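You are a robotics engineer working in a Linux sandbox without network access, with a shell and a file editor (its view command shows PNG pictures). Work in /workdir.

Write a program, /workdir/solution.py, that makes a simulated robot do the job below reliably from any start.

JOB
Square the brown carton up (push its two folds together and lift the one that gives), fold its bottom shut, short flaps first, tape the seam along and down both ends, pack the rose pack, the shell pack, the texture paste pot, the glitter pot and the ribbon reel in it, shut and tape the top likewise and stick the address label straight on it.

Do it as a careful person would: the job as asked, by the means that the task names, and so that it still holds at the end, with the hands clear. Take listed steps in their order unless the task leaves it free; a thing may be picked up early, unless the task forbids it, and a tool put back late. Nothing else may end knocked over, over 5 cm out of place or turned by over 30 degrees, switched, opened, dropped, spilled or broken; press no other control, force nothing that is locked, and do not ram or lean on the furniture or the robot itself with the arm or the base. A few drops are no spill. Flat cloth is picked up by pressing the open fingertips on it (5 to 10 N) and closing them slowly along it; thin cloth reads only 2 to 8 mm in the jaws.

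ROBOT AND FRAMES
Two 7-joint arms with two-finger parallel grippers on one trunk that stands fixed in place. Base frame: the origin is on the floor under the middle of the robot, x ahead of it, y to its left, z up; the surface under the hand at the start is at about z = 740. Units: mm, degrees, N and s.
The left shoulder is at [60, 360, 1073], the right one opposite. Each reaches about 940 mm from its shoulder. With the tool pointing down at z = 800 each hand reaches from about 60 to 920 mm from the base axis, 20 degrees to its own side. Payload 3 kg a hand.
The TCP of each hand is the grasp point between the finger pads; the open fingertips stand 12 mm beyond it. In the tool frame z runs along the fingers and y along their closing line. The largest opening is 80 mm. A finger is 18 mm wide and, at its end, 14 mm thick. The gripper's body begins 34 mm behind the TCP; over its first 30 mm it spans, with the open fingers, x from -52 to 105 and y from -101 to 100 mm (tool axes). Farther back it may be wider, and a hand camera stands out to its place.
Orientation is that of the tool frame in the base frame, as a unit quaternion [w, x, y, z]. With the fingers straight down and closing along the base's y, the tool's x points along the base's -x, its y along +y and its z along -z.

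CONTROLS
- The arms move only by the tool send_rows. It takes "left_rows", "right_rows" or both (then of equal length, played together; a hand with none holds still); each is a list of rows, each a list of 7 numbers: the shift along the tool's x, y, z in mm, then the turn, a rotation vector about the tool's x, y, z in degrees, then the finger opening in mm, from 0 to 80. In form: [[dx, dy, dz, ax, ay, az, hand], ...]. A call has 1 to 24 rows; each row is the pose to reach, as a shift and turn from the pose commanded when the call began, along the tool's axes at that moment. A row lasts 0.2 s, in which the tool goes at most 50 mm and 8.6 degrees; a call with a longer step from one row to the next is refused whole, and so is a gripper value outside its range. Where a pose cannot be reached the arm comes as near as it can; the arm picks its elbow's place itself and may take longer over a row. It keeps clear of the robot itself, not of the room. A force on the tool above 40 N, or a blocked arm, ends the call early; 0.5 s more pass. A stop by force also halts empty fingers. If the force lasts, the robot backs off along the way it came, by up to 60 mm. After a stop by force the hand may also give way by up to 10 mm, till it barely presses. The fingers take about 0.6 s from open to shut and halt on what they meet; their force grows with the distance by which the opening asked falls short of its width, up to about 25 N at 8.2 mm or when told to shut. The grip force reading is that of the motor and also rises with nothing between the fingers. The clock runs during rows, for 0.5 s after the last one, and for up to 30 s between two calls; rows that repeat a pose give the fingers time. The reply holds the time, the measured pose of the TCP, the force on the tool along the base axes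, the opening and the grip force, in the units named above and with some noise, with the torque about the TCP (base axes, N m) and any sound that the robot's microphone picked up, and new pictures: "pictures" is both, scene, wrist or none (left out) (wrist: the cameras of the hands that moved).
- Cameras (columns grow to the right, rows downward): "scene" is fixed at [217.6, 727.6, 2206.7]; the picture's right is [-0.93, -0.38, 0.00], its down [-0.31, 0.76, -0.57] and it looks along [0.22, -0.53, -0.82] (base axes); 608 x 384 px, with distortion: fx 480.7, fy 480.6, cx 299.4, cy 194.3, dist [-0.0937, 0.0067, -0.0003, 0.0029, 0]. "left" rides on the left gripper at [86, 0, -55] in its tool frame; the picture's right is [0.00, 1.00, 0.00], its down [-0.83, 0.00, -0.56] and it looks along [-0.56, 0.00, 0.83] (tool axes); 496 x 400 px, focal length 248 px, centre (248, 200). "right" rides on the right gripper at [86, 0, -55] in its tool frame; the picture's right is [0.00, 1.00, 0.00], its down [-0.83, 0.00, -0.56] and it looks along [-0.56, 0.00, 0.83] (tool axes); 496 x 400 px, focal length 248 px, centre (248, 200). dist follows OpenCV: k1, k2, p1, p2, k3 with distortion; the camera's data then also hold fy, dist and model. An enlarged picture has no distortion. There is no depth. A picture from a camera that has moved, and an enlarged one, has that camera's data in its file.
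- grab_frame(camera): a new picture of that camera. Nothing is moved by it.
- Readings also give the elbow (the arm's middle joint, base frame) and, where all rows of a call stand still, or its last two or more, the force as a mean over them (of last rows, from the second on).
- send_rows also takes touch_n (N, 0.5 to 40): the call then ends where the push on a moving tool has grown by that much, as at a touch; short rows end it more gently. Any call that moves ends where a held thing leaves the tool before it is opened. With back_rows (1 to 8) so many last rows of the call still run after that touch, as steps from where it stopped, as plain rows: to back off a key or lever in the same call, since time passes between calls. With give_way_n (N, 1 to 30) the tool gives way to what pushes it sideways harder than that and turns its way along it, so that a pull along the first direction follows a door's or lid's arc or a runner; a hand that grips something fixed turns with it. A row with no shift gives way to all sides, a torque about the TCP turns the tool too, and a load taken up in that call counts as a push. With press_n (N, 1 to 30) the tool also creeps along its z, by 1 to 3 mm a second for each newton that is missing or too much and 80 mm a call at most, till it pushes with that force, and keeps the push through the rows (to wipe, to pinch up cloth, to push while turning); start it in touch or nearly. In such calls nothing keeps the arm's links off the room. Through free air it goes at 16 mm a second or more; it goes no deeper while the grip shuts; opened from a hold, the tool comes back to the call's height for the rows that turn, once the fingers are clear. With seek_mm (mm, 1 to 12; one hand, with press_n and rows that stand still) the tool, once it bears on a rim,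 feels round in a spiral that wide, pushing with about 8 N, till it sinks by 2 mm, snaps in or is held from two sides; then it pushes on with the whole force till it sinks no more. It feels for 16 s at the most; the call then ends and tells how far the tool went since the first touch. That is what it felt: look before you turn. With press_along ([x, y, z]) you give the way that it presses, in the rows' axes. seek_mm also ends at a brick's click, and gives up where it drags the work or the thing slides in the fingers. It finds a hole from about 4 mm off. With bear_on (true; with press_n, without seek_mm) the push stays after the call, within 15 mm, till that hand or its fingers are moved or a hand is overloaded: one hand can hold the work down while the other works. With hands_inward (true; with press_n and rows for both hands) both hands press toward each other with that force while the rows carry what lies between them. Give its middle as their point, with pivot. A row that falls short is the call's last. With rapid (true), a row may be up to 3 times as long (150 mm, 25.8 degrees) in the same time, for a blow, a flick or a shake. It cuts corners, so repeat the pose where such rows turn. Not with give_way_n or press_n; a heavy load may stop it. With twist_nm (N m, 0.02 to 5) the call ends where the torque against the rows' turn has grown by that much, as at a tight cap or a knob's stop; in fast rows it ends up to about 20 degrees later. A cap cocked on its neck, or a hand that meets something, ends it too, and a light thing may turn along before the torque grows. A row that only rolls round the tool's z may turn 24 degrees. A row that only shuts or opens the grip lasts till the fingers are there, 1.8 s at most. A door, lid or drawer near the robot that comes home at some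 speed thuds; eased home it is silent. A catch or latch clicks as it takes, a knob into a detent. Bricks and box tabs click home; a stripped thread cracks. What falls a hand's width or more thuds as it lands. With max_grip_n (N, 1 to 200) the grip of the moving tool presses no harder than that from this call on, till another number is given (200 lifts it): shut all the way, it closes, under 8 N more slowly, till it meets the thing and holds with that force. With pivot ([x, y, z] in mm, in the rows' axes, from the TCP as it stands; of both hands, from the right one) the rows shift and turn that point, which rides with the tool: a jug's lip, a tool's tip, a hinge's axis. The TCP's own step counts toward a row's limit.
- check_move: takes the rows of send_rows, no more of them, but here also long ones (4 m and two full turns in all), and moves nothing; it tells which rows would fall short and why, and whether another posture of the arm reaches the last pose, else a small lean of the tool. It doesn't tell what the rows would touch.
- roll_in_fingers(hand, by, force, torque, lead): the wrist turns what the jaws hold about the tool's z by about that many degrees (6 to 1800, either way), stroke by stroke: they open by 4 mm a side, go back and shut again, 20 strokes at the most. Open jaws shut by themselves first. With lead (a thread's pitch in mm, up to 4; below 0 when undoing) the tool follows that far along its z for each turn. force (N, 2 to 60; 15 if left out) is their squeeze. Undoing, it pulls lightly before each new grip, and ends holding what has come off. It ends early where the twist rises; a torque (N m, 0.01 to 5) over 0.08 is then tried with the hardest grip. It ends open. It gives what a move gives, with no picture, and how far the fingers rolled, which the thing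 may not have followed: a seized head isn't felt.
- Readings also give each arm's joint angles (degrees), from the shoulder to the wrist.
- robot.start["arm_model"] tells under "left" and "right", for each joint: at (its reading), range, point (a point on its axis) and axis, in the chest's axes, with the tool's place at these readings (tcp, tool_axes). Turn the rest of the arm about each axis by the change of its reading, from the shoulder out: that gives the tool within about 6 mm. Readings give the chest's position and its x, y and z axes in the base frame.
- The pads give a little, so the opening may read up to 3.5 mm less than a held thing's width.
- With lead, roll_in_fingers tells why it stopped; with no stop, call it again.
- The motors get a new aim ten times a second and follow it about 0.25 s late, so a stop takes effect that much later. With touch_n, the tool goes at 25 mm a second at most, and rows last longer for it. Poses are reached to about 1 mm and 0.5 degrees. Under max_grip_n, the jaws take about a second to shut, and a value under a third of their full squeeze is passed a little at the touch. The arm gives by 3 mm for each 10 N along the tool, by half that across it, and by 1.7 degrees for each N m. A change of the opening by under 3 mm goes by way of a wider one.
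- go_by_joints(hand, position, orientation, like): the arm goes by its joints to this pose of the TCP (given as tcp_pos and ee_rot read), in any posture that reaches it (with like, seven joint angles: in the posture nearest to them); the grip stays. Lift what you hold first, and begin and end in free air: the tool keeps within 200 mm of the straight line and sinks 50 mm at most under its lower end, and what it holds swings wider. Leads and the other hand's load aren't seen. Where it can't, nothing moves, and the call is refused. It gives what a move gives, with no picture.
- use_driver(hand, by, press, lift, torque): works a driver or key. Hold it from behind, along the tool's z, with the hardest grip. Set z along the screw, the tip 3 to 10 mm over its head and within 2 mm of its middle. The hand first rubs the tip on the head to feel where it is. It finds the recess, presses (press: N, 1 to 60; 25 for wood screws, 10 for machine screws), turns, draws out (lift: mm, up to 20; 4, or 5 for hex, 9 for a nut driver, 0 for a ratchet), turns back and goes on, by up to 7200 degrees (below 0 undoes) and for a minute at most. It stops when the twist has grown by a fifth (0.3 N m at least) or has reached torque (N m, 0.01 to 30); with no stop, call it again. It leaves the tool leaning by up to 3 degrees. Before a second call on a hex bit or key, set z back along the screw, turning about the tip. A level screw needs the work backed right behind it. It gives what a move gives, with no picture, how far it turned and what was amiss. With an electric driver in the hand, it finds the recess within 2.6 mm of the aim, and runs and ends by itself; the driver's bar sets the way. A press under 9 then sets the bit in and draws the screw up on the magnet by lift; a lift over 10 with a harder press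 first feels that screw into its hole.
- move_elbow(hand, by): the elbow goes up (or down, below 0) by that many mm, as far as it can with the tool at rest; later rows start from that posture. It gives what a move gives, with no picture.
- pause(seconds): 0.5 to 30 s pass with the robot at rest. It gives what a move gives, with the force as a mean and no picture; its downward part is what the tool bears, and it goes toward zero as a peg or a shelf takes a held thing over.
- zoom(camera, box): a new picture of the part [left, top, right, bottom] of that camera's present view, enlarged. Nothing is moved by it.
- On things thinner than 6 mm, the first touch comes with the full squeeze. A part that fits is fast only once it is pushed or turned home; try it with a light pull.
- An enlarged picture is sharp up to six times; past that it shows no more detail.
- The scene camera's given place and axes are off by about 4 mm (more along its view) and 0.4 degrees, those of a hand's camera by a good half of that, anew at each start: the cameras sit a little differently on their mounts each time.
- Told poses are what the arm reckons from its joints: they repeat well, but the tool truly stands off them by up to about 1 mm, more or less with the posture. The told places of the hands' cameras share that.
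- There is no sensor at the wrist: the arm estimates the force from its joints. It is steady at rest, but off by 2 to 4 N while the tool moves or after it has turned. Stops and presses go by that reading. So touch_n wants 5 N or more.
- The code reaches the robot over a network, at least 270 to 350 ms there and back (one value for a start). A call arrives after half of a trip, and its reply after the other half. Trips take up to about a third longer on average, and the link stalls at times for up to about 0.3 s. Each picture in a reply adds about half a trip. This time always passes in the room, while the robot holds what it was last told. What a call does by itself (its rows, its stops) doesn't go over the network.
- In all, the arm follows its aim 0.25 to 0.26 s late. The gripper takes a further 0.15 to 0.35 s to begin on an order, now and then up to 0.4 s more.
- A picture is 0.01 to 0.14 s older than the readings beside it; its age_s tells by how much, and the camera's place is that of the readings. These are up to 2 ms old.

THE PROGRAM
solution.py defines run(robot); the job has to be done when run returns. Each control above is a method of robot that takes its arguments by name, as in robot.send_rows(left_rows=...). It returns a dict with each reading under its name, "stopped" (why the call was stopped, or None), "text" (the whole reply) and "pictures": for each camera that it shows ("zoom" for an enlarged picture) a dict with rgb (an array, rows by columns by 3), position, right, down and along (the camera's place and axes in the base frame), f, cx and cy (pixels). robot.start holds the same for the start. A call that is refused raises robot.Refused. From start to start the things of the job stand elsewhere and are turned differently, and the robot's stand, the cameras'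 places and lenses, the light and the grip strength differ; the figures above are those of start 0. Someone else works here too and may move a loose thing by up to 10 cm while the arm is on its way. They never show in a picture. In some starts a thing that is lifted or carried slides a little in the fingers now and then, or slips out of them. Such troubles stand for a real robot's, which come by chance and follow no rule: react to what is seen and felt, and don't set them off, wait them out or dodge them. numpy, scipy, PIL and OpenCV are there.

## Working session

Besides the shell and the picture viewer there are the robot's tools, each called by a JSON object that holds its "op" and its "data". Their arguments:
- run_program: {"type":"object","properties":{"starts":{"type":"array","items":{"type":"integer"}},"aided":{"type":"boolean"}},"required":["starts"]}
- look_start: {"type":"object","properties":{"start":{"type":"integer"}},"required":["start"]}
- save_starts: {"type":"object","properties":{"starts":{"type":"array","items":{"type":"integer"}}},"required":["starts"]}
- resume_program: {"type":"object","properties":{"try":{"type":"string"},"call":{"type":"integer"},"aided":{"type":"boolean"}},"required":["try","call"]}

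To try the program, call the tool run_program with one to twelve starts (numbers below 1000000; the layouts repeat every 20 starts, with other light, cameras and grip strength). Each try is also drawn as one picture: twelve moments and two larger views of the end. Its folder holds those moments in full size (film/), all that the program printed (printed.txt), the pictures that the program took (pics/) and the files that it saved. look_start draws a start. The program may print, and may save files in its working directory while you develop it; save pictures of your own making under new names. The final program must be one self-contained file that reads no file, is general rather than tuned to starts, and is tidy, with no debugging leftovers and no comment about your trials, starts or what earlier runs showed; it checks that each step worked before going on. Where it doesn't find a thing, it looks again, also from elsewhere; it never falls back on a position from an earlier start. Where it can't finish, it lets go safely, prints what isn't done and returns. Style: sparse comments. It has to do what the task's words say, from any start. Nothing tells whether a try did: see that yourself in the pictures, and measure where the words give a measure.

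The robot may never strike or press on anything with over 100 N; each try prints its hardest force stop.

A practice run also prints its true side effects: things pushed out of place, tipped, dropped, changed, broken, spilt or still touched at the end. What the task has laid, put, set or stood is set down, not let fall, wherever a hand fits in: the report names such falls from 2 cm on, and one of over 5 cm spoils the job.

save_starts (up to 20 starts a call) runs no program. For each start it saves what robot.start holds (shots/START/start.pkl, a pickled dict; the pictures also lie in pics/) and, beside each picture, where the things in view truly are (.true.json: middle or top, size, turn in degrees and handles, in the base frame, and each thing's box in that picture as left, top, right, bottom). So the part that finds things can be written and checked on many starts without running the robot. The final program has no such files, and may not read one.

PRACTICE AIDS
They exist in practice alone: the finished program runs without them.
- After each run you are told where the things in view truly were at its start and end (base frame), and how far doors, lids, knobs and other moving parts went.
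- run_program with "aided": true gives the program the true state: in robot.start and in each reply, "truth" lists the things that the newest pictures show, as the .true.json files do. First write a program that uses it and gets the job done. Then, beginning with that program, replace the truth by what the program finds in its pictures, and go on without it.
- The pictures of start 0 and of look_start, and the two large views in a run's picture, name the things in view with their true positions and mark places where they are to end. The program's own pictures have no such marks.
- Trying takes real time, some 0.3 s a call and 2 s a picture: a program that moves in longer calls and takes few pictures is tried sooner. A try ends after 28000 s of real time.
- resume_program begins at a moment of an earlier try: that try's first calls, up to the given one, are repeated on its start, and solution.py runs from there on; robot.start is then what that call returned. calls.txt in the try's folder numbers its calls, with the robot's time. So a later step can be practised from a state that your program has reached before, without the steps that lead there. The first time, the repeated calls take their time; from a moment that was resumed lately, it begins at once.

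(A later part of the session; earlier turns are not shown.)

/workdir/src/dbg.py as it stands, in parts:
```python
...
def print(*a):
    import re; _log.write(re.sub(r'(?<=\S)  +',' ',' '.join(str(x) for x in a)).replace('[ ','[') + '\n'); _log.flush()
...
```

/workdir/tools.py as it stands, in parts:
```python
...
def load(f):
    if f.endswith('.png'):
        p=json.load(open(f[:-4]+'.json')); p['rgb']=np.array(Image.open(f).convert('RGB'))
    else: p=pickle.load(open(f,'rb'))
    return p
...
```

{"op": "run_program", "data": {"starts": [503,526,548,571,592,614,635,657,678,699]}}

```text
start 503: the program ran to its end; ended at 1128 s after 445 calls; force stops 0; side effects: shell pack was let fall 2 cm into its place; picture: runs/117_start503/film.png
truly, at the start (base frame, mm): brown carton middle [622.0, -297.0, 742.0], turned -95.0 degrees; rose pack middle [668.0, -13.0, 761.0], turned 109.0 degrees; brown carton inside top [578.0, -294.0, 813.0], turned -95.0 degrees; shell pack middle [629.0, 100.0, 759.0], turned 109.0 degrees; texture paste pot middle [590.0, -61.0, 766.0], turned 109.0 degrees; glitter pot middle [564.0, 14.0, 765.0], turned 109.0 degrees; ribbon reel middle [537.0, 90.0, 759.0], turned 109.0 degrees; address label middle [778.0, 11.0, 815.0], turned -103.0 degrees; brown carton front bottom flap middle [536.0, -290.0, 742.0], turned to 0.0 degrees (shut 90.0, open 0.0); brown carton left bottom flap middle [542.0, -260.0, 748.0], turned to 0.0 degrees (shut 90.0, open 0.0); brown carton back bottom flap middle [524.0, -430.0, 751.0], turned to 0.0 degrees (shut 90.0, open 0.0); brown carton left wall middle [625.0, -267.0, 748.0], turned to 2.0 degrees (shut 90.0, open 0.0); brown carton right bottom flap middle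 [525.0, -460.0, 744.0], turned to -0.0 degrees (shut 90.0, open 0.0); brown carton back wall middle [610.0, -437.0, 751.0], turned to 178.0 degrees (shut 90.0, open 0.0); brown carton right wall middle [608.0, -467.0, 744.0], turned to 2.0 degrees (shut 90.0, open 0.0); order board middle [606.0, 29.0, 743.0], turned 109.0 degrees
truly, at the end (base frame, mm): brown carton middle [579.0, -385.0, 792.0], turned -167.0 degrees; address label middle [550.0, -285.0, 845.0], turned -78.0 degrees; brown carton right top flap middle [496.0, -329.0, 839.0], turned to 89.9 degrees (shut 90.0, open 0.0); brown carton front top flap middle [572.0, -350.0, 843.0], turned to 90.2 degrees (shut 90.0, open 0.0); brown carton right wall middle [462.0, -338.0, 792.0], turned to 87.7 degrees (shut 90.0, open 0.0); brown carton back top flap middle [550.0, -281.0, 843.0], turned to 90.2 degrees (shut 90.0, open 0.0); brown carton back wall middle [543.0, -246.0, 792.0], turned to 92.3 degrees (shut 90.0, open 0.0)
truly, parts that move: brown carton front bottom flap turns from 90 (shut) to 0 (open) degrees: 0 at the start, -0.9 to 90.3 on the way, 90 at the end; brown carton left bottom flap turns from 90 (shut) to 0 (open) degrees: 0 at the start, 0 to 113.1 on the way, 89.7 at the end; brown carton back bottom flap turns from 90 (shut) to 0 (open) degrees: 0 at the start, -1.5 to 90.3 on the way, 90 at the end; brown carton left wall turns from 90 (shut) to 0 (open) degrees: 2 at the start, 2 to 135 on the way, 87.7 at the end; brown carton right bottom flap turns from 90 (shut) to 0 (open) degrees: -0 at the start, -0 to 112.8 on the way, 89.7 at the end; brown carton back wall turns from 90 (shut) to 0 (open) degrees: 178 at the start, 45 to 178 on the way, 92.3 at the end; brown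 carton right wall turns from 90 (shut) to 0 (open) degrees: 2 at the start, 2 to 135 on the way, 87.7 at the end; brown carton right top flap turns from 90 (shut) to 0 (open) degrees: -0 at the start, -0 to 109.7 on the way, 89.9 at the end

start 526: the program ran to its end; ended at 1082 s after 422 calls; force stops 0; side effects: rose pack was let fall 3 cm into its place; shell pack was let fall 3 cm into its place; picture: runs/117_start526/film.png
truly, at the start (base frame, mm): rose pack middle [685.0, -34.0, 761.0], turned 85.0 degrees; brown carton inside top [600.0, -263.0, 813.0], turned -60.0 degrees; shell pack middle [696.0, 86.0, 759.0], turned 85.0 degrees; texture paste pot middle [594.0, -46.0, 766.0], turned 85.0 degrees; glitter pot middle [601.0, 34.0, 765.0], turned 85.0 degrees; ribbon reel middle [608.0, 114.0, 759.0], turned 85.0 degrees; address label middle [813.0, 58.0, 815.0], turned -110.0 degrees; brown carton left bottom flap middle [552.0, -256.0, 748.0], turned to 0.0 degrees (shut 90.0, open 0.0); brown carton front bottom flap middle [564.0, -284.0, 742.0], turned to 0.0 degrees (shut 90.0, open 0.0); brown carton back bottom flap middle [633.0, -405.0, 751.0], turned to 0.0 degrees (shut 90.0, open 0.0); brown carton left wall middle [624.0, -215.0, 748.0], turned to 2.0 degrees (shut 90.0, open 0.0); brown carton back wall middle [708.0, -362.0, 751.0], turned to 178.0 degrees (shut 90.0, open 0.0); brown carton left top flap middle [695.0, -174.0, 748.0], turned to 0.0 degrees (shut 90.0, open 0.0); brown carton front top flap middle [714.0, -198.0, 742.0], turned to 0.0 degrees (shut 90.0, open 0.0); brown carton back top flap middle [783.0, -320.0, 751.0], turned to 0.0 degrees (shut 90.0, open 0.0)
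truly, at the end (base frame, mm): brown carton middle [624.0, -366.0, 792.0], turned -170.0 degrees; address label middle [601.0, -264.0, 845.0], turned -80.0 degrees; brown carton right top flap middle [543.0, -307.0, 839.0], turned to 89.8 degrees (shut 90.0, open 0.0); brown carton front top flap middle [618.0, -331.0, 843.0], turned to 90.2 degrees (shut 90.0, open 0.0); brown carton right wall middle [509.0, -314.0, 792.0], turned to 88.0 degrees (shut 90.0, open 0.0); brown carton back top flap middle [600.0, -261.0, 843.0], turned to 90.2 degrees (shut 90.0, open 0.0)
truly, parts that move: brown carton left bottom flap turns from 90 (shut) to 0 (open) degrees: 0 at the start, 0 to 111.1 on the way, 89.7 at the end; brown carton front bottom flap turns from 90 (shut) to 0 (open) degrees: 0 at the start, -0.1 to 90.3 on the way, 90 at the end; brown carton back bottom flap turns from 90 (shut) to 0 (open) degrees: 0 at the start, -1.5 to 90.3 on the way, 90 at the end; brown carton left wall turns from 90 (shut) to 0 (open) degrees: 2 at the start, 2 to 135 on the way, 88 at the end; brown carton back wall turns from 90 (shut) to 0 (open) degrees: 178 at the start, 45 to 178 on the way, 92 at the end; brown carton left top flap turns from 90 (shut) to 0 (open) degrees: 0 at the start, -2.3 to 110.5 on the way, 89.8 at the end; brown carton front top flap turns from 90 (shut) to 0 (open) degrees: 0 at the start, -97 to 90.3 on the way, 90.2 at the end; brown carton back top flap turns from 90 (shut) to 0 (open) degrees: 0 at the start, -97.3 to 90.3 on the way, 90.2 at the end

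start 548: the program ran to its end; ended at 1056 s after 420 calls; force stops 0; side effects: rose pack was let fall 2 cm into its place; shell pack was let fall 2 cm into its place; picture: runs/117_start548/film.png
truly, at the start (base frame, mm): rose pack middle [498.0, 27.0, 761.0], turned 74.0 degrees; brown carton inside top [494.0, -266.0, 813.0], turned -66.0 degrees; shell pack middle [532.0, 142.0, 759.0], turned 74.0 degrees; texture paste pot middle [406.0, 33.0, 766.0], turned 74.0 degrees; glitter pot middle [428.0, 110.0, 765.0], turned 74.0 degrees; ribbon reel middle [451.0, 187.0, 759.0], turned 74.0 degrees; address label middle [661.0, 60.0, 815.0], turned -111.0 degrees; brown carton back bottom flap middle [513.0, -410.0, 751.0], turned to 0.0 degrees (shut 90.0, open 0.0); brown carton back wall middle [592.0, -375.0, 751.0], turned to 178.0 degrees (shut 90.0, open 0.0); label feeder middle [696.0, 46.0, 777.0], turned -111.0 degrees; brown carton front bottom flap middle [456.0, -283.0, 742.0], turned to 0.0 degrees (shut 90.0, open 0.0); brown carton left bottom flap middle [447.0, -254.0, 748.0], turned to 0.0 degrees (shut 90.0, open 0.0); brown carton left wall middle [522.0, -220.0, 748.0], turned to 2.0 degrees (shut 90.0, open 0.0); brown carton back top flap middle [670.0, -339.0, 751.0], turned to 0.0 degrees (shut 90.0, open 0.0); brown carton front top flap middle [613.0, -212.0, 742.0], turned to 0.0 degrees (shut 90.0, open 0.0); brown carton left top flap middle [597.0, -186.0, 748.0], turned to 0.0 degrees (shut 90.0, open 0.0)
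truly, at the end (base frame, mm): brown carton middle [550.0, -318.0, 792.0], turned -165.0 degrees; address label middle [517.0, -216.0, 845.0], turned -76.0 degrees; brown carton right top flap middle [465.0, -265.0, 839.0], turned to 89.9 degrees (shut 90.0, open 0.0); brown carton front top flap middle [541.0, -283.0, 843.0], turned to 90.2 degrees (shut 90.0, open 0.0); teal tape gun middle [588.0, -579.0, 769.0], turned 14.0 degrees; brown carton right wall middle [431.0, -275.0, 792.0], turned to 87.6 degrees (shut 90.0, open 0.0); brown carton back top flap middle [517.0, -215.0, 843.0], turned to 90.2 degrees (shut 90.0, open 0.0); brown carton left top flap middle [594.0, -234.0, 839.0], turned to 89.9 degrees (shut 90.0, open 0.0)
truly, parts that move: brown carton back bottom flap turns from 90 (shut) to 0 (open) degrees: 0 at the start, -1.5 to 90.3 on the way, 90 at the end; brown carton back wall turns from 90 (shut) to 0 (open) degrees: 178 at the start, 45 to 178 on the way, 92.4 at the end; brown carton front bottom flap turns from 90 (shut) to 0 (open) degrees: 0 at the start, -1 to 90.3 on the way, 90 at the end; brown carton left bottom flap turns from 90 (shut) to 0 (open) degrees: 0 at the start, 0 to 113.2 on the way, 89.7 at the end; brown carton left wall turns from 90 (shut) to 0 (open) degrees: 2 at the start, 2 to 135 on the way, 87.6 at the end; brown carton back top flap turns from 90 (shut) to 0 (open) degrees: 0 at the start, -97.4 to 90.3 on the way, 90.2 at the end; brown carton front top flap turns from 90 (shut) to 0 (open) degrees: 0 at the start, -97.4 to 90.3 on the way, 90.2 at the end; brown carton left top flap turns from 90 (shut) to 0 (open) degrees: 0 at the start, -0.6 to 110.4 on the way, 89.9 at the end

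start 571: the program ran to its end; ended at 1078 s after 434 calls; force stops 0; side effects: rose pack was let fall 2 cm into its place; picture: runs/117_start571/film.png
truly, at the start (base frame, mm): brown carton middle [618.0, -166.0, 742.0], turned -103.0 degrees; rose pack middle [527.0, 222.0, 761.0], turned -92.0 degrees; brown carton inside top [574.0, -156.0, 813.0], turned -103.0 degrees; shell pack middle [524.0, 103.0, 759.0], turned -92.0 degrees; texture paste pot middle [618.0, 240.0, 766.0], turned -92.0 degrees; glitter pot middle [615.0, 160.0, 765.0], turned -92.0 degrees; ribbon reel middle [613.0, 80.0, 759.0], turned -92.0 degrees; address label middle [773.0, 106.0, 815.0], turned -65.0 degrees; brown carton left wall middle [624.0, -136.0, 748.0], turned to 2.0 degrees (shut 90.0, open 0.0); brown carton back wall middle [587.0, -302.0, 751.0], turned to 178.0 degrees (shut 90.0, open 0.0); brown carton left bottom flap middle [544.0, -118.0, 748.0], turned to 0.0 degrees (shut 90.0, open 0.0); brown carton front bottom flap middle [533.0, -147.0, 742.0], turned to 0.0 degrees (shut 90.0, open 0.0); brown carton back bottom flap middle [503.0, -283.0, 751.0], turned to 0.0 degrees (shut 90.0, open 0.0); brown carton left top flap middle [705.0, -155.0, 748.0], turned to 0.0 degrees (shut 90.0, open 0.0); brown carton front top flap middle [702.0, -185.0, 742.0], turned to 0.0 degrees (shut 90.0, open 0.0); brown carton back top flap middle [671.0, -321.0, 751.0], turned to 0.0 degrees (shut 90.0, open 0.0)
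truly, at the end (base frame, mm): brown carton middle [571.0, -263.0, 792.0], turned -166.0 degrees; address label middle [544.0, -161.0, 845.0], turned -78.0 degrees; brown carton right top flap middle [486.0, -209.0, 839.0], turned to 89.9 degrees (shut 90.0, open 0.0); brown carton front top flap middle [562.0, -229.0, 843.0], turned to 90.2 degrees (shut 90.0, open 0.0); brown carton right wall middle [452.0, -219.0, 792.0], turned to 87.5 degrees (shut 90.0, open 0.0)
truly, parts that move: brown carton left wall turns from 90 (shut) to 0 (open) degrees: 2 at the start, 2 to 135 on the way, 87.5 at the end; brown carton back wall turns from 90 (shut) to 0 (open) degrees: 178 at the start, 45 to 178 on the way, 92.5 at the end; brown carton left bottom flap turns from 90 (shut) to 0 (open) degrees: 0 at the start, 0 to 113.2 on the way, 89.7 at the end; brown carton front bottom flap turns from 90 (shut) to 0 (open) degrees: 0 at the start, -0.2 to 90.3 on the way, 90 at the end; brown carton back bottom flap turns from 90 (shut) to 0 (open) degrees: 0 at the start, -1.5 to 90.3 on the way, 90 at the end; brown carton left top flap turns from 90 (shut) to 0 (open) degrees: 0 at the start, -0.9 to 110.4 on the way, 89.9 at the end; brown carton front top flap turns from 90 (shut) to 0 (open) degrees: 0 at the start, -98.8 to 90.3 on the way, 90.2 at the end; brown carton back top flap turns from 90 (shut) to 0 (open) degrees: 0 at the start, -96.9 to 90.3 on the way, 90.2 at the end

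start 592: the program ran to its end; ended at 1028 s after 407 calls; force stops 0; side effects: shell pack was let fall 2 cm into its place; picture: runs/117_start592/film.png
truly, at the start (base frame, mm): brown carton middle [680.0, -124.0, 742.0], turned -98.0 degrees; rose pack middle [557.0, 224.0, 761.0], turned -104.0 degrees; brown carton inside top [636.0, -117.0, 813.0], turned -98.0 degrees; shell pack middle [528.0, 108.0, 759.0], turned -104.0 degrees; texture paste pot middle [649.0, 222.0, 766.0], turned -104.0 degrees; glitter pot middle [630.0, 144.0, 765.0], turned -104.0 degrees; ribbon reel middle [610.0, 67.0, 759.0], turned -104.0 degrees; address label middle [789.0, 166.0, 815.0], turned -85.0 degrees; brown carton back bottom flap middle [575.0, -250.0, 751.0], turned to 0.0 degrees (shut 90.0, open 0.0); brown carton right bottom flap middle [574.0, -280.0, 744.0], turned to -0.0 degrees (shut 90.0, open 0.0); brown carton front bottom flap middle [595.0, -111.0, 742.0], turned to 0.0 degrees (shut 90.0, open 0.0); order board middle [586.0, 155.0, 743.0], turned -104.0 degrees; brown carton back wall middle [660.0, -262.0, 751.0], turned to 178.0 degrees (shut 90.0, open 0.0); brown carton left bottom flap middle [603.0, -82.0, 748.0], turned to 0.0 degrees (shut 90.0, open 0.0); brown carton right wall middle [656.0, -292.0, 744.0], turned to 2.0 degrees (shut 90.0, open 0.0); label feeder middle [827.0, 170.0, 777.0], turned -85.0 degrees
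truly, at the end (base frame, mm): brown carton middle [572.0, -261.0, 792.0], turned -166.0 degrees; address label middle [542.0, -161.0, 845.0], turned -76.0 degrees; brown carton right top flap middle [487.0, -207.0, 839.0], turned to 89.8 degrees (shut 90.0, open 0.0); brown carton front top flap middle [563.0, -227.0, 843.0], turned to 90.2 degrees (shut 90.0, open 0.0); brown carton right wall middle [453.0, -216.0, 792.0], turned to 87.7 degrees (shut 90.0, open 0.0)
truly, parts that move: brown carton back bottom flap turns from 90 (shut) to 0 (open) degrees: 0 at the start, -2 to 90.3 on the way, 90 at the end; brown carton right bottom flap turns from 90 (shut) to 0 (open) degrees: -0 at the start, -0 to 113.3 on the way, 89.7 at the end; brown carton front bottom flap turns from 90 (shut) to 0 (open) degrees: 0 at the start, -1 to 90.3 on the way, 90 at the end; brown carton back wall turns from 90 (shut) to 0 (open) degrees: 178 at the start, 45 to 178 on the way, 92.3 at the end; brown carton left bottom flap turns from 90 (shut) to 0 (open) degrees: 0 at the start, 0 to 112.9 on the way, 89.7 at the end; brown carton right wall turns from 90 (shut) to 0 (open) degrees: 2 at the start, 2 to 135 on the way, 87.7 at the end; brown carton back top flap turns from 90 (shut) to 0 (open) degrees: 0 at the start, -98.1 to 90.3 on the way, 90.2 at the end; brown carton left wall turns from 90 (shut) to 0 (open) degrees: 2 at the start, 2 to 135 on the way, 87.7 at the end

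start 614: the program ran to its end; ended at 1068 s after 439 calls; force stops 0; side effects: shell pack was let fall 2 cm into its place; picture: runs/117_start614/film.png
truly, at the start (base frame, mm): rose pack middle [505.0, 277.0, 761.0], turned 84.0 degrees; brown carton inside top [617.0, -85.0, 813.0], turned 170.0 degrees; shell pack middle [518.0, 396.0, 759.0], turned 84.0 degrees; texture paste pot middle [414.0, 266.0, 766.0], turned 84.0 degrees; glitter pot middle [422.0, 346.0, 765.0], turned 84.0 degrees; ribbon reel middle [430.0, 425.0, 759.0], turned 84.0 degrees; address label middle [600.0, 134.0, 815.0], turned -88.0 degrees; brown carton back wall middle [471.0, -104.0, 751.0], turned to 178.0 degrees (shut 90.0, open 0.0); brown carton back bottom flap middle [486.0, -19.0, 751.0], turned to 0.0 degrees (shut 90.0, open 0.0); brown carton right bottom flap middle [456.0, -18.0, 744.0], turned to -0.0 degrees (shut 90.0, open 0.0); brown carton back top flap middle [456.0, -189.0, 751.0], turned to 0.0 degrees (shut 90.0, open 0.0); order board middle [467.0, 341.0, 743.0], turned 84.0 degrees; brown carton right top flap middle [427.0, -180.0, 744.0], turned to -0.0 degrees (shut 90.0, open 0.0); brown carton front bottom flap middle [624.0, -44.0, 742.0], turned to 0.0 degrees (shut 90.0, open 0.0); brown carton left wall middle [638.0, -134.0, 748.0], turned to 2.0 degrees (shut 90.0, open 0.0); brown carton left bottom flap middle [653.0, -53.0, 748.0], turned to 0.0 degrees (shut 90.0, open 0.0)
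truly, at the end (base frame, mm): brown carton middle [559.0, -270.0, 792.0], turned -165.0 degrees; address label middle [526.0, -170.0, 845.0], turned -76.0 degrees; order board middle [467.0, 341.0, 743.0], turned 84.0 degrees; teal tape gun middle [586.0, -512.0, 769.0], turned -3.0 degrees; brown carton right top flap middle [473.0, -217.0, 839.0], turned to 89.9 degrees (shut 90.0, open 0.0); brown carton front top flap middle [549.0, -236.0, 843.0], turned to 90.2 degrees (shut 90.0, open 0.0); brown carton right wall middle [439.0, -228.0, 792.0], turned to 87.8 degrees (shut 90.0, open 0.0)
truly, parts that move: brown carton back wall turns from 90 (shut) to 0 (open) degrees: 178 at the start, 45 to 178 on the way, 92.2 at the end; brown carton back bottom flap turns from 90 (shut) to 0 (open) degrees: 0 at the start, -1.5 to 90.3 on the way, 90 at the end; brown carton right bottom flap turns from 90 (shut) to 0 (open) degrees: -0 at the start, -0 to 113.4 on the way, 89.7 at the end; brown carton back top flap turns from 90 (shut) to 0 (open) degrees: 0 at the start, -98.3 to 90.3 on the way, 90.2 at the end; brown carton right top flap turns from 90 (shut) to 0 (open) degrees: -0 at the start, -0.1 to 109.2 on the way, 89.9 at the end; brown carton front bottom flap turns from 90 (shut) to 0 (open) degrees: 0 at the start, -0.3 to 90.3 on the way, 90 at the end; brown carton left wall turns from 90 (shut) to 0 (open) degrees: 2 at the start, 2 to 135 on the way, 87.8 at the end; brown carton left bottom flap turns from 90 (shut) to 0 (open) degrees: 0 at the start, 0 to 113 on the way, 89.7 at the end

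start 635: the program ran to its end; ended at 1065 s after 433 calls; force stops 0; side effects: none; picture: runs/117_start635/film.png
truly, at the start (base frame, mm): rose pack middle [358.0, 129.0, 761.0], turned -74.0 degrees; brown carton inside top [563.0, -240.0, 813.0], turned 174.0 degrees; shell pack middle [392.0, 14.0, 759.0], turned -74.0 degrees; texture paste pot middle [439.0, 174.0, 766.0], turned -74.0 degrees; glitter pot middle [461.0, 97.0, 765.0], turned -74.0 degrees; ribbon reel middle [484.0, 20.0, 759.0], turned -74.0 degrees; address label middle [643.0, 65.0, 815.0], turned -110.0 degrees; carton leaflet middle [799.0, -280.0, 873.0], turned -91.0 degrees; brown carton left wall middle [588.0, -288.0, 748.0], turned to 2.0 degrees (shut 90.0, open 0.0); brown carton left top flap middle [579.0, -370.0, 748.0], turned to 0.0 degrees (shut 90.0, open 0.0); brown carton front top flap middle [549.0, -370.0, 742.0], turned to 0.0 degrees (shut 90.0, open 0.0); brown carton left bottom flap middle [597.0, -206.0, 748.0], turned to 0.0 degrees (shut 90.0, open 0.0); label feeder middle [679.0, 52.0, 777.0], turned -110.0 degrees; brown carton front bottom flap middle [568.0, -199.0, 742.0], turned to 0.0 degrees (shut 90.0, open 0.0); brown carton back wall middle [419.0, -269.0, 751.0], turned to 178.0 degrees (shut 90.0, open 0.0); brown carton back top flap middle [410.0, -355.0, 751.0], turned to 0.0 degrees (shut 90.0, open 0.0)
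truly, at the end (base frame, mm): brown carton middle [554.0, -319.0, 792.0], turned -167.0 degrees; address label middle [526.0, -220.0, 845.0], turned -77.0 degrees; brown carton right top flap middle [470.0, -264.0, 839.0], turned to 89.9 degrees (shut 90.0, open 0.0); brown carton front top flap middle [546.0, -284.0, 843.0], turned to 90.2 degrees (shut 90.0, open 0.0); teal tape gun middle [507.0, -638.0, 769.0], turned 6.0 degrees; brown carton right wall middle [436.0, -273.0, 792.0], turned to 88.1 degrees (shut 90.0, open 0.0); brown carton back top flap middle [525.0, -215.0, 843.0], turned to 90.2 degrees (shut 90.0, open 0.0); brown carton left top flap middle [600.0, -235.0, 839.0], turned to 89.9 degrees (shut 90.0, open 0.0)
truly, parts that move: brown carton left wall turns from 90 (shut) to 0 (open) degrees: 2 at the start, 2 to 135 on the way, 88.1 at the end; brown carton left top flap turns from 90 (shut) to 0 (open) degrees: 0 at the start, -0.9 to 110.4 on the way, 89.9 at the end; brown carton front top flap turns from 90 (shut) to 0 (open) degrees: 0 at the start, -97.6 to 90.3 on the way, 90.2 at the end; brown carton left bottom flap turns from 90 (shut) to 0 (open) degrees: 0 at the start, 0 to 113.5 on the way, 89.7 at the end; brown carton front bottom flap turns from 90 (shut) to 0 (open) degrees: 0 at the start, -0.7 to 90.3 on the way, 90 at the end; brown carton back wall turns from 90 (shut) to 0 (open) degrees: 178 at the start, 45 to 178 on the way, 91.9 at the end; brown carton back top flap turns from 90 (shut) to 0 (open) degrees: 0 at the start, -98.2 to 90.3 on the way, 90.2 at the end; brown carton back bottom flap turns from 90 (shut) to 0 (open) degrees: 0 at the start, -1.5 to 90.3 on the way, 90 at the end

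start 657: the program ran to its end; ended at 1030 s after 411 calls; force stops 0; side effects: none; picture: runs/117_start657/film.png
truly, at the start (base frame, mm): brown carton middle [601.0, -227.0, 742.0], turned -76.0 degrees; rose pack middle [469.0, 167.0, 761.0], turned -90.0 degrees; brown carton inside top [557.0, -238.0, 813.0], turned -76.0 degrees; shell pack middle [468.0, 47.0, 759.0], turned -90.0 degrees; texture paste pot middle [560.0, 186.0, 766.0], turned -90.0 degrees; glitter pot middle [559.0, 106.0, 765.0], turned -90.0 degrees; ribbon reel middle [558.0, 26.0, 759.0], turned -90.0 degrees; address label middle [692.0, 57.0, 815.0], turned -108.0 degrees; label feeder middle [728.0, 45.0, 777.0], turned -108.0 degrees; brown carton left bottom flap middle [513.0, -218.0, 748.0], turned to 0.0 degrees (shut 90.0, open 0.0); brown carton front bottom flap middle [517.0, -248.0, 742.0], turned to 0.0 degrees (shut 90.0, open 0.0); brown carton back bottom flap middle [550.0, -384.0, 751.0], turned to 0.0 degrees (shut 90.0, open 0.0); order board middle [514.0, 107.0, 743.0], turned -90.0 degrees; brown carton left wall middle [593.0, -198.0, 748.0], turned to 2.0 degrees (shut 90.0, open 0.0); brown carton back wall middle [634.0, -363.0, 751.0], turned to 178.0 degrees (shut 90.0, open 0.0); brown carton left top flap middle [673.0, -178.0, 748.0], turned to 0.0 degrees (shut 90.0, open 0.0)
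truly, at the end (base frame, mm): brown carton middle [553.0, -288.0, 792.0], turned -165.0 degrees; address label middle [523.0, -189.0, 845.0], turned -75.0 degrees; brown carton right top flap middle [468.0, -235.0, 839.0], turned to 89.9 degrees (shut 90.0, open 0.0); brown carton front top flap middle [544.0, -254.0, 843.0], turned to 90.2 degrees (shut 90.0, open 0.0); teal tape gun middle [601.0, -557.0, 769.0], turned 7.0 degrees; brown carton right wall middle [434.0, -245.0, 792.0], turned to 87.6 degrees (shut 90.0, open 0.0); brown carton back top flap middle [521.0, -185.0, 843.0], turned to 90.2 degrees (shut 90.0, open 0.0)
truly, parts that move: brown carton left bottom flap turns from 90 (shut) to 0 (open) degrees: 0 at the start, 0 to 113.4 on the way, 89.7 at the end; brown carton front bottom flap turns from 90 (shut) to 0 (open) degrees: 0 at the start, -0.3 to 90.3 on the way, 90 at the end; brown carton back bottom flap turns from 90 (shut) to 0 (open) degrees: 0 at the start, -1.5 to 90.3 on the way, 90 at the end; brown carton left wall turns from 90 (shut) to 0 (open) degrees: 2 at the start, 2 to 135 on the way, 87.6 at the end; brown carton back wall turns from 90 (shut) to 0 (open) degrees: 178 at the start, 45 to 178 on the way, 92.4 at the end; brown carton left top flap turns from 90 (shut) to 0 (open) degrees: 0 at the start, -1.2 to 110.6 on the way, 89.9 at the end; brown carton back top flap turns from 90 (shut) to 0 (open) degrees: 0 at the start, -97.4 to 90.3 on the way, 90.2 at the end; brown carton front top flap turns from 90 (shut) to 0 (open) degrees: 0 at the start, -99.2 to 90.3 on the way, 90.2 at the end

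start 678: the program ran to its end; ended at 1056 s after 428 calls; force stops 0; side effects: rose pack was let fall 4 cm into its place; shell pack was let fall 3 cm into its place; picture: runs/117_start678/film.png
truly, at the start (base frame, mm): brown carton middle [730.0, -287.0, 742.0], turned -120.0 degrees; rose pack middle [643.0, 4.0, 761.0], turned 88.0 degrees; brown carton inside top [691.0, -265.0, 813.0], turned -120.0 degrees; shell pack middle [648.0, 124.0, 759.0], turned 88.0 degrees; texture paste pot middle [553.0, -12.0, 766.0], turned 88.0 degrees; glitter pot middle [556.0, 68.0, 765.0], turned 88.0 degrees; ribbon reel middle [559.0, 148.0, 759.0], turned 88.0 degrees; address label middle [756.0, -2.0, 815.0], turned -62.0 degrees; brown carton back bottom flap middle [586.0, -366.0, 751.0], turned to 0.0 degrees (shut 90.0, open 0.0); brown carton back wall middle [661.0, -409.0, 751.0], turned to 178.0 degrees (shut 90.0, open 0.0); brown carton front bottom flap middle [655.0, -244.0, 742.0], turned to 0.0 degrees (shut 90.0, open 0.0); brown carton left bottom flap middle [673.0, -220.0, 748.0], turned to 0.0 degrees (shut 90.0, open 0.0); brown carton back top flap middle [736.0, -451.0, 751.0], turned to 0.0 degrees (shut 90.0, open 0.0); brown carton left wall middle [745.0, -261.0, 748.0], turned to 2.0 degrees (shut 90.0, open 0.0); order board middle [601.0, 66.0, 743.0], turned 88.0 degrees; brown carton front top flap middle [805.0, -330.0, 742.0], turned to 0.0 degrees (shut 90.0, open 0.0)
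truly, at the end (base frame, mm): brown carton middle [601.0, -345.0, 792.0], turned -169.0 degrees; address label middle [582.0, -241.0, 845.0], turned -80.0 degrees; brown carton right top flap middle [520.0, -286.0, 839.0], turned to 89.9 degrees (shut 90.0, open 0.0); brown carton front top flap middle [595.0, -310.0, 843.0], turned to 90.2 degrees (shut 90.0, open 0.0); brown carton right wall middle [485.0, -294.0, 792.0], turned to 87.7 degrees (shut 90.0, open 0.0); brown carton back top flap middle [576.0, -240.0, 843.0], turned to 90.2 degrees (shut 90.0, open 0.0); brown carton left top flap middle [651.0, -264.0, 839.0], turned to 89.9 degrees (shut 90.0, open 0.0)
truly, parts that move: brown carton back bottom flap turns from 90 (shut) to 0 (open) degrees: 0 at the start, -1.5 to 90.3 on the way, 90 at the end; brown carton back wall turns from 90 (shut) to 0 (open) degrees: 178 at the start, 45 to 178 on the way, 92.3 at the end; brown carton front bottom flap turns from 90 (shut) to 0 (open) degrees: 0 at the start, -0.4 to 90.3 on the way, 90 at the end; brown carton left bottom flap turns from 90 (shut) to 0 (open) degrees: 0 at the start, 0 to 112.2 on the way, 89.7 at the end; brown carton back top flap turns from 90 (shut) to 0 (open) degrees: 0 at the start, -96.5 to 90.3 on the way, 90.2 at the end; brown carton left wall turns from 90 (shut) to 0 (open) degrees: 2 at the start, 2 to 135 on the way, 87.7 at the end; brown carton front top flap turns from 90 (shut) to 0 (open) degrees: 0 at the start, -98.6 to 90.4 on the way, 90.2 at the end; brown carton left top flap turns from 90 (shut) to 0 (open) degrees: 0 at the start, -1.6 to 110.4 on the way, 89.9 at the end

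start 699: the program ran to its end; ended at 1157 s after 478 calls; force stops 0; side effects: rose pack was let fall 2 cm into its place; shell pack was let fall 2 cm into its place; picture: runs/117_start699/film.png
truly, at the start (base frame, mm): brown carton middle [503.0, -135.0, 742.0], turned -112.0 degrees; rose pack middle [496.0, 225.0, 761.0], turned 105.0 degrees; brown carton inside top [462.0, -118.0, 813.0], turned -112.0 degrees; shell pack middle [465.0, 341.0, 759.0], turned 105.0 degrees; texture paste pot middle [414.0, 183.0, 766.0], turned 105.0 degrees; glitter pot middle [393.0, 260.0, 765.0], turned 105.0 degrees; ribbon reel middle [373.0, 338.0, 759.0], turned 105.0 degrees; address label middle [597.0, 108.0, 815.0], turned -88.0 degrees; brown carton left top flap middle [591.0, -138.0, 748.0], turned to 0.0 degrees (shut 90.0, open 0.0); brown carton front top flap middle [583.0, -168.0, 742.0], turned to 0.0 degrees (shut 90.0, open 0.0); order board middle [437.0, 272.0, 743.0], turned 105.0 degrees; carton leaflet middle [833.0, -197.0, 873.0], turned -73.0 degrees; brown carton left wall middle [514.0, -107.0, 748.0], turned to 2.0 degrees (shut 90.0, open 0.0); label feeder middle [635.0, 110.0, 777.0], turned -88.0 degrees; brown carton back top flap middle [529.0, -297.0, 751.0], turned to 0.0 degrees (shut 90.0, open 0.0); brown carton left bottom flap middle [438.0, -75.0, 748.0], turned to 0.0 degrees (shut 90.0, open 0.0)
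truly, at the end (base frame, mm): brown carton middle [562.0, -296.0, 792.0], turned -167.0 degrees; address label middle [534.0, -194.0, 845.0], turned -75.0 degrees; teal tape gun middle [548.0, -564.0, 769.0], turned 16.0 degrees; order board middle [437.0, 272.0, 743.0], turned 105.0 degrees; brown carton right top flap middle [478.0, -241.0, 839.0], turned to 89.9 degrees (shut 90.0, open 0.0); brown carton front top flap middle [554.0, -261.0, 843.0], turned to 90.2 degrees (shut 90.0, open 0.0); brown carton right wall middle [444.0, -250.0, 792.0], turned to 87.7 degrees (shut 90.0, open 0.0); brown carton back top flap middle [532.0, -192.0, 843.0], turned to 90.2 degrees (shut 90.0, open 0.0)
truly, parts that move: brown carton left top flap turns from 90 (shut) to 0 (open) degrees: 0 at the start, -0.5 to 110.4 on the way, 89.9 at the end; brown carton front top flap turns from 90 (shut) to 0 (open) degrees: 0 at the start, -97 to 90.3 on the way, 90.2 at the end; brown carton left wall turns from 90 (shut) to 0 (open) degrees: 2 at the start, 2 to 135 on the way, 87.7 at the end; brown carton back top flap turns from 90 (shut) to 0 (open) degrees: 0 at the start, -97 to 90.3 on the way, 90.2 at the end; brown carton left bottom flap turns from 90 (shut) to 0 (open) degrees: 0 at the start, 0 to 112.8 on the way, 89.7 at the end; brown carton back wall turns from 90 (shut) to 0 (open) degrees: 178 at the start, 45 to 178 on the way, 92.3 at the end; brown carton right top flap turns from 90 (shut) to 0 (open) degrees: -0 at the start, -0 to 109.2 on the way, 89.9 at the end; brown carton right wall turns from 90 (shut) to 0 (open) degrees: 2 at the start, 2 to 135 on the way, 87.7 at the end
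```

```bash
cd /workdir; cat runs/117*/printed.txt; python3 - $(cd runs; ls -d 117*) < proof.py >/dev/null; python3 - <<'E'
import glob,json
for d in sorted(glob.glob('runs/117*')):
    s=''
    for f in sorted(glob.glob(d+'/pics/*.png')):
        if 'scene' in f: continue
        j=json.load(open(f[:-3]+'json')); p,a=j['position'],j['along']
        s+='l' if 'left' in f else 'G' if p[1]<-440 and p[2]<1000 else 'h' if a[2]>-0.7 else 'S' if abs(p[2]-1127)<4 and a[2]<-0.9 else 'r'
    print(d[-3:],s)
E
```

```text
503 lrrlrrrrrSSrrrrrGhrrrrrrSlrSlrSlrSlrSlrSSrrrrGhrrrlllr
526 lrrlrrrSrrrrrGhrrrrrrSlrSlrSlrSlrSlrSSrrrrGhrrrlllr
548 lrrlrrrSrrrrrGhrrrrrrSlrSllSlrSlrSlrSSrrrrGhrrrlllr
571 lrrlrrrSrrrrrGhrrrrrrSllSllSllSllSlrSSrrrrGGrrGhrrrlllr
592 lrrlrrrrSrrrrrGhrrrrrrSllSllSllSllSllSSrrrrGhrrrlllr
614 lrrlrrrrrrSrrrrrGhrrrrrrSllSllSllSllSlllllSSrrrrGhrrrlllr
635 lrrlrrrrSrrrrrGhrrrrrrSlrSlrSlrSlrSlrSSrrrrGhrrrlllr
657 lrrlrrrSrrrrrGhrrrrrrSlrSlrSllSllSlrSSrrrrGhrrrlllr
678 lrrlrrrrSrrrrrGhrrrrrrSlrSlrSlrSlrSlrSSrrrrGhrrrlllr
699 lrrlrrrSrrrrrGhrrrrrrSlrSllSllSllSllSllrSlllSllSSrrrrGhrrrlllr
```

View /workdir/w/a.png

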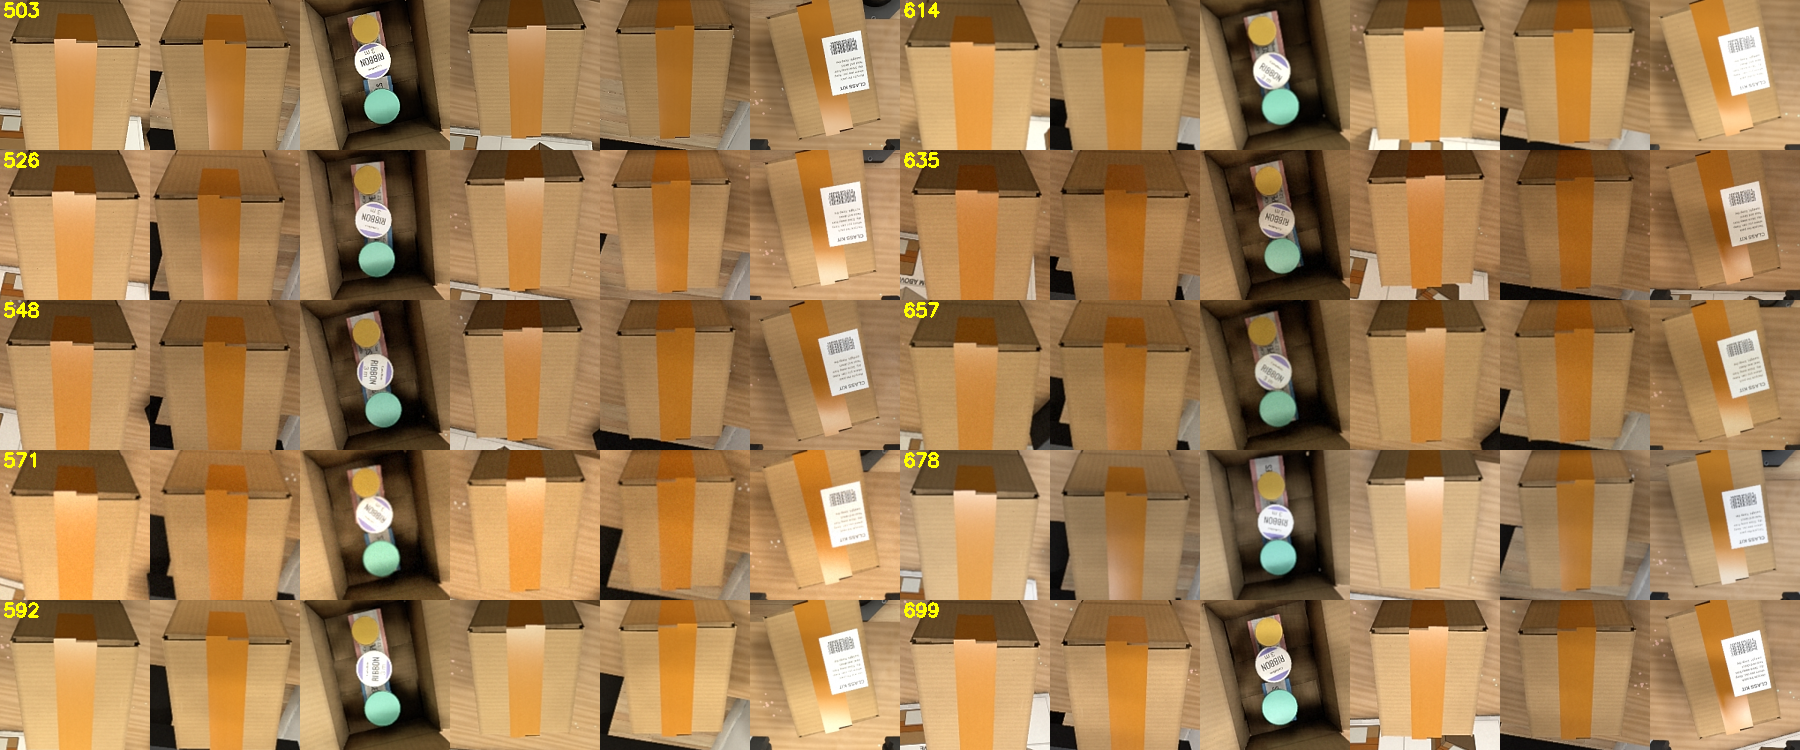

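```bash
cd /workdir && python3 - <<'E'
import glob,json,cv2,numpy as np
def row(d,ks):
    P=[f for f in sorted(glob.glob('runs/%s/pics/*.png'%d)) if 'scene' not in f]
    r=np.hstack([cv2.resize(cv2.imread(P[k]),(186,150),interpolation=cv2.INTER_AREA) for k in ks])
    cv2.putText(r,d[-3:],(3,16),0,0.6,(0,255,255),2); return r
cv2.imwrite('w/a.png',np.vstack([row('117_start571',range(41,49)),row('117_start699',[22,25,28,31,34,37,41,45]),row('117_start614',range(36,44))]))
E
cmp solution.py runs/117_start699/solution.py && echo same
```

```text
same
```

View /workdir/w/a.png

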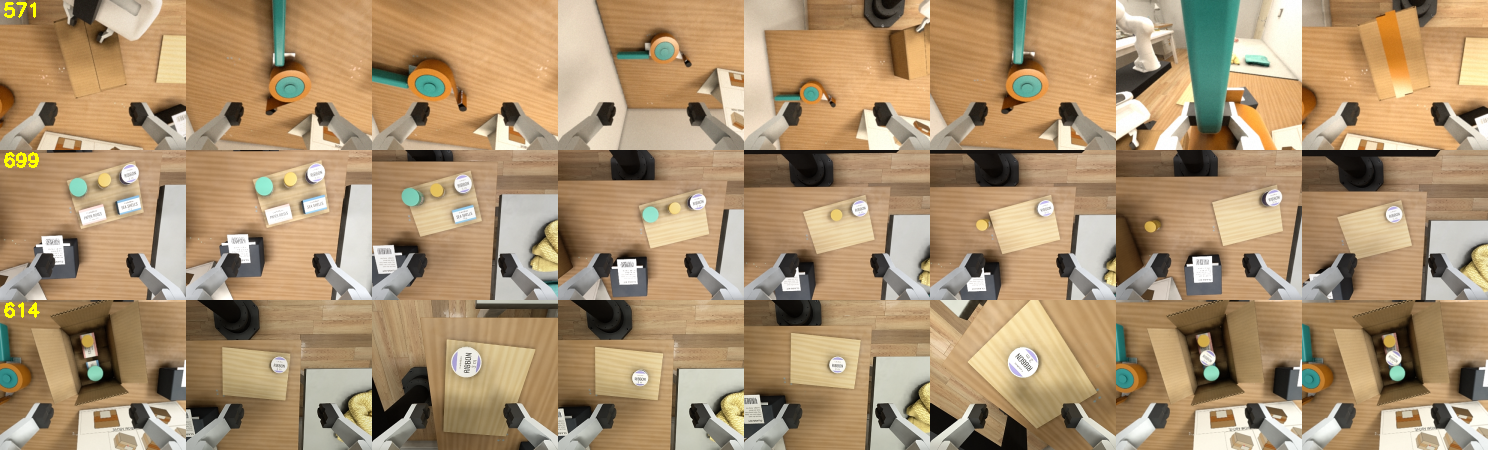

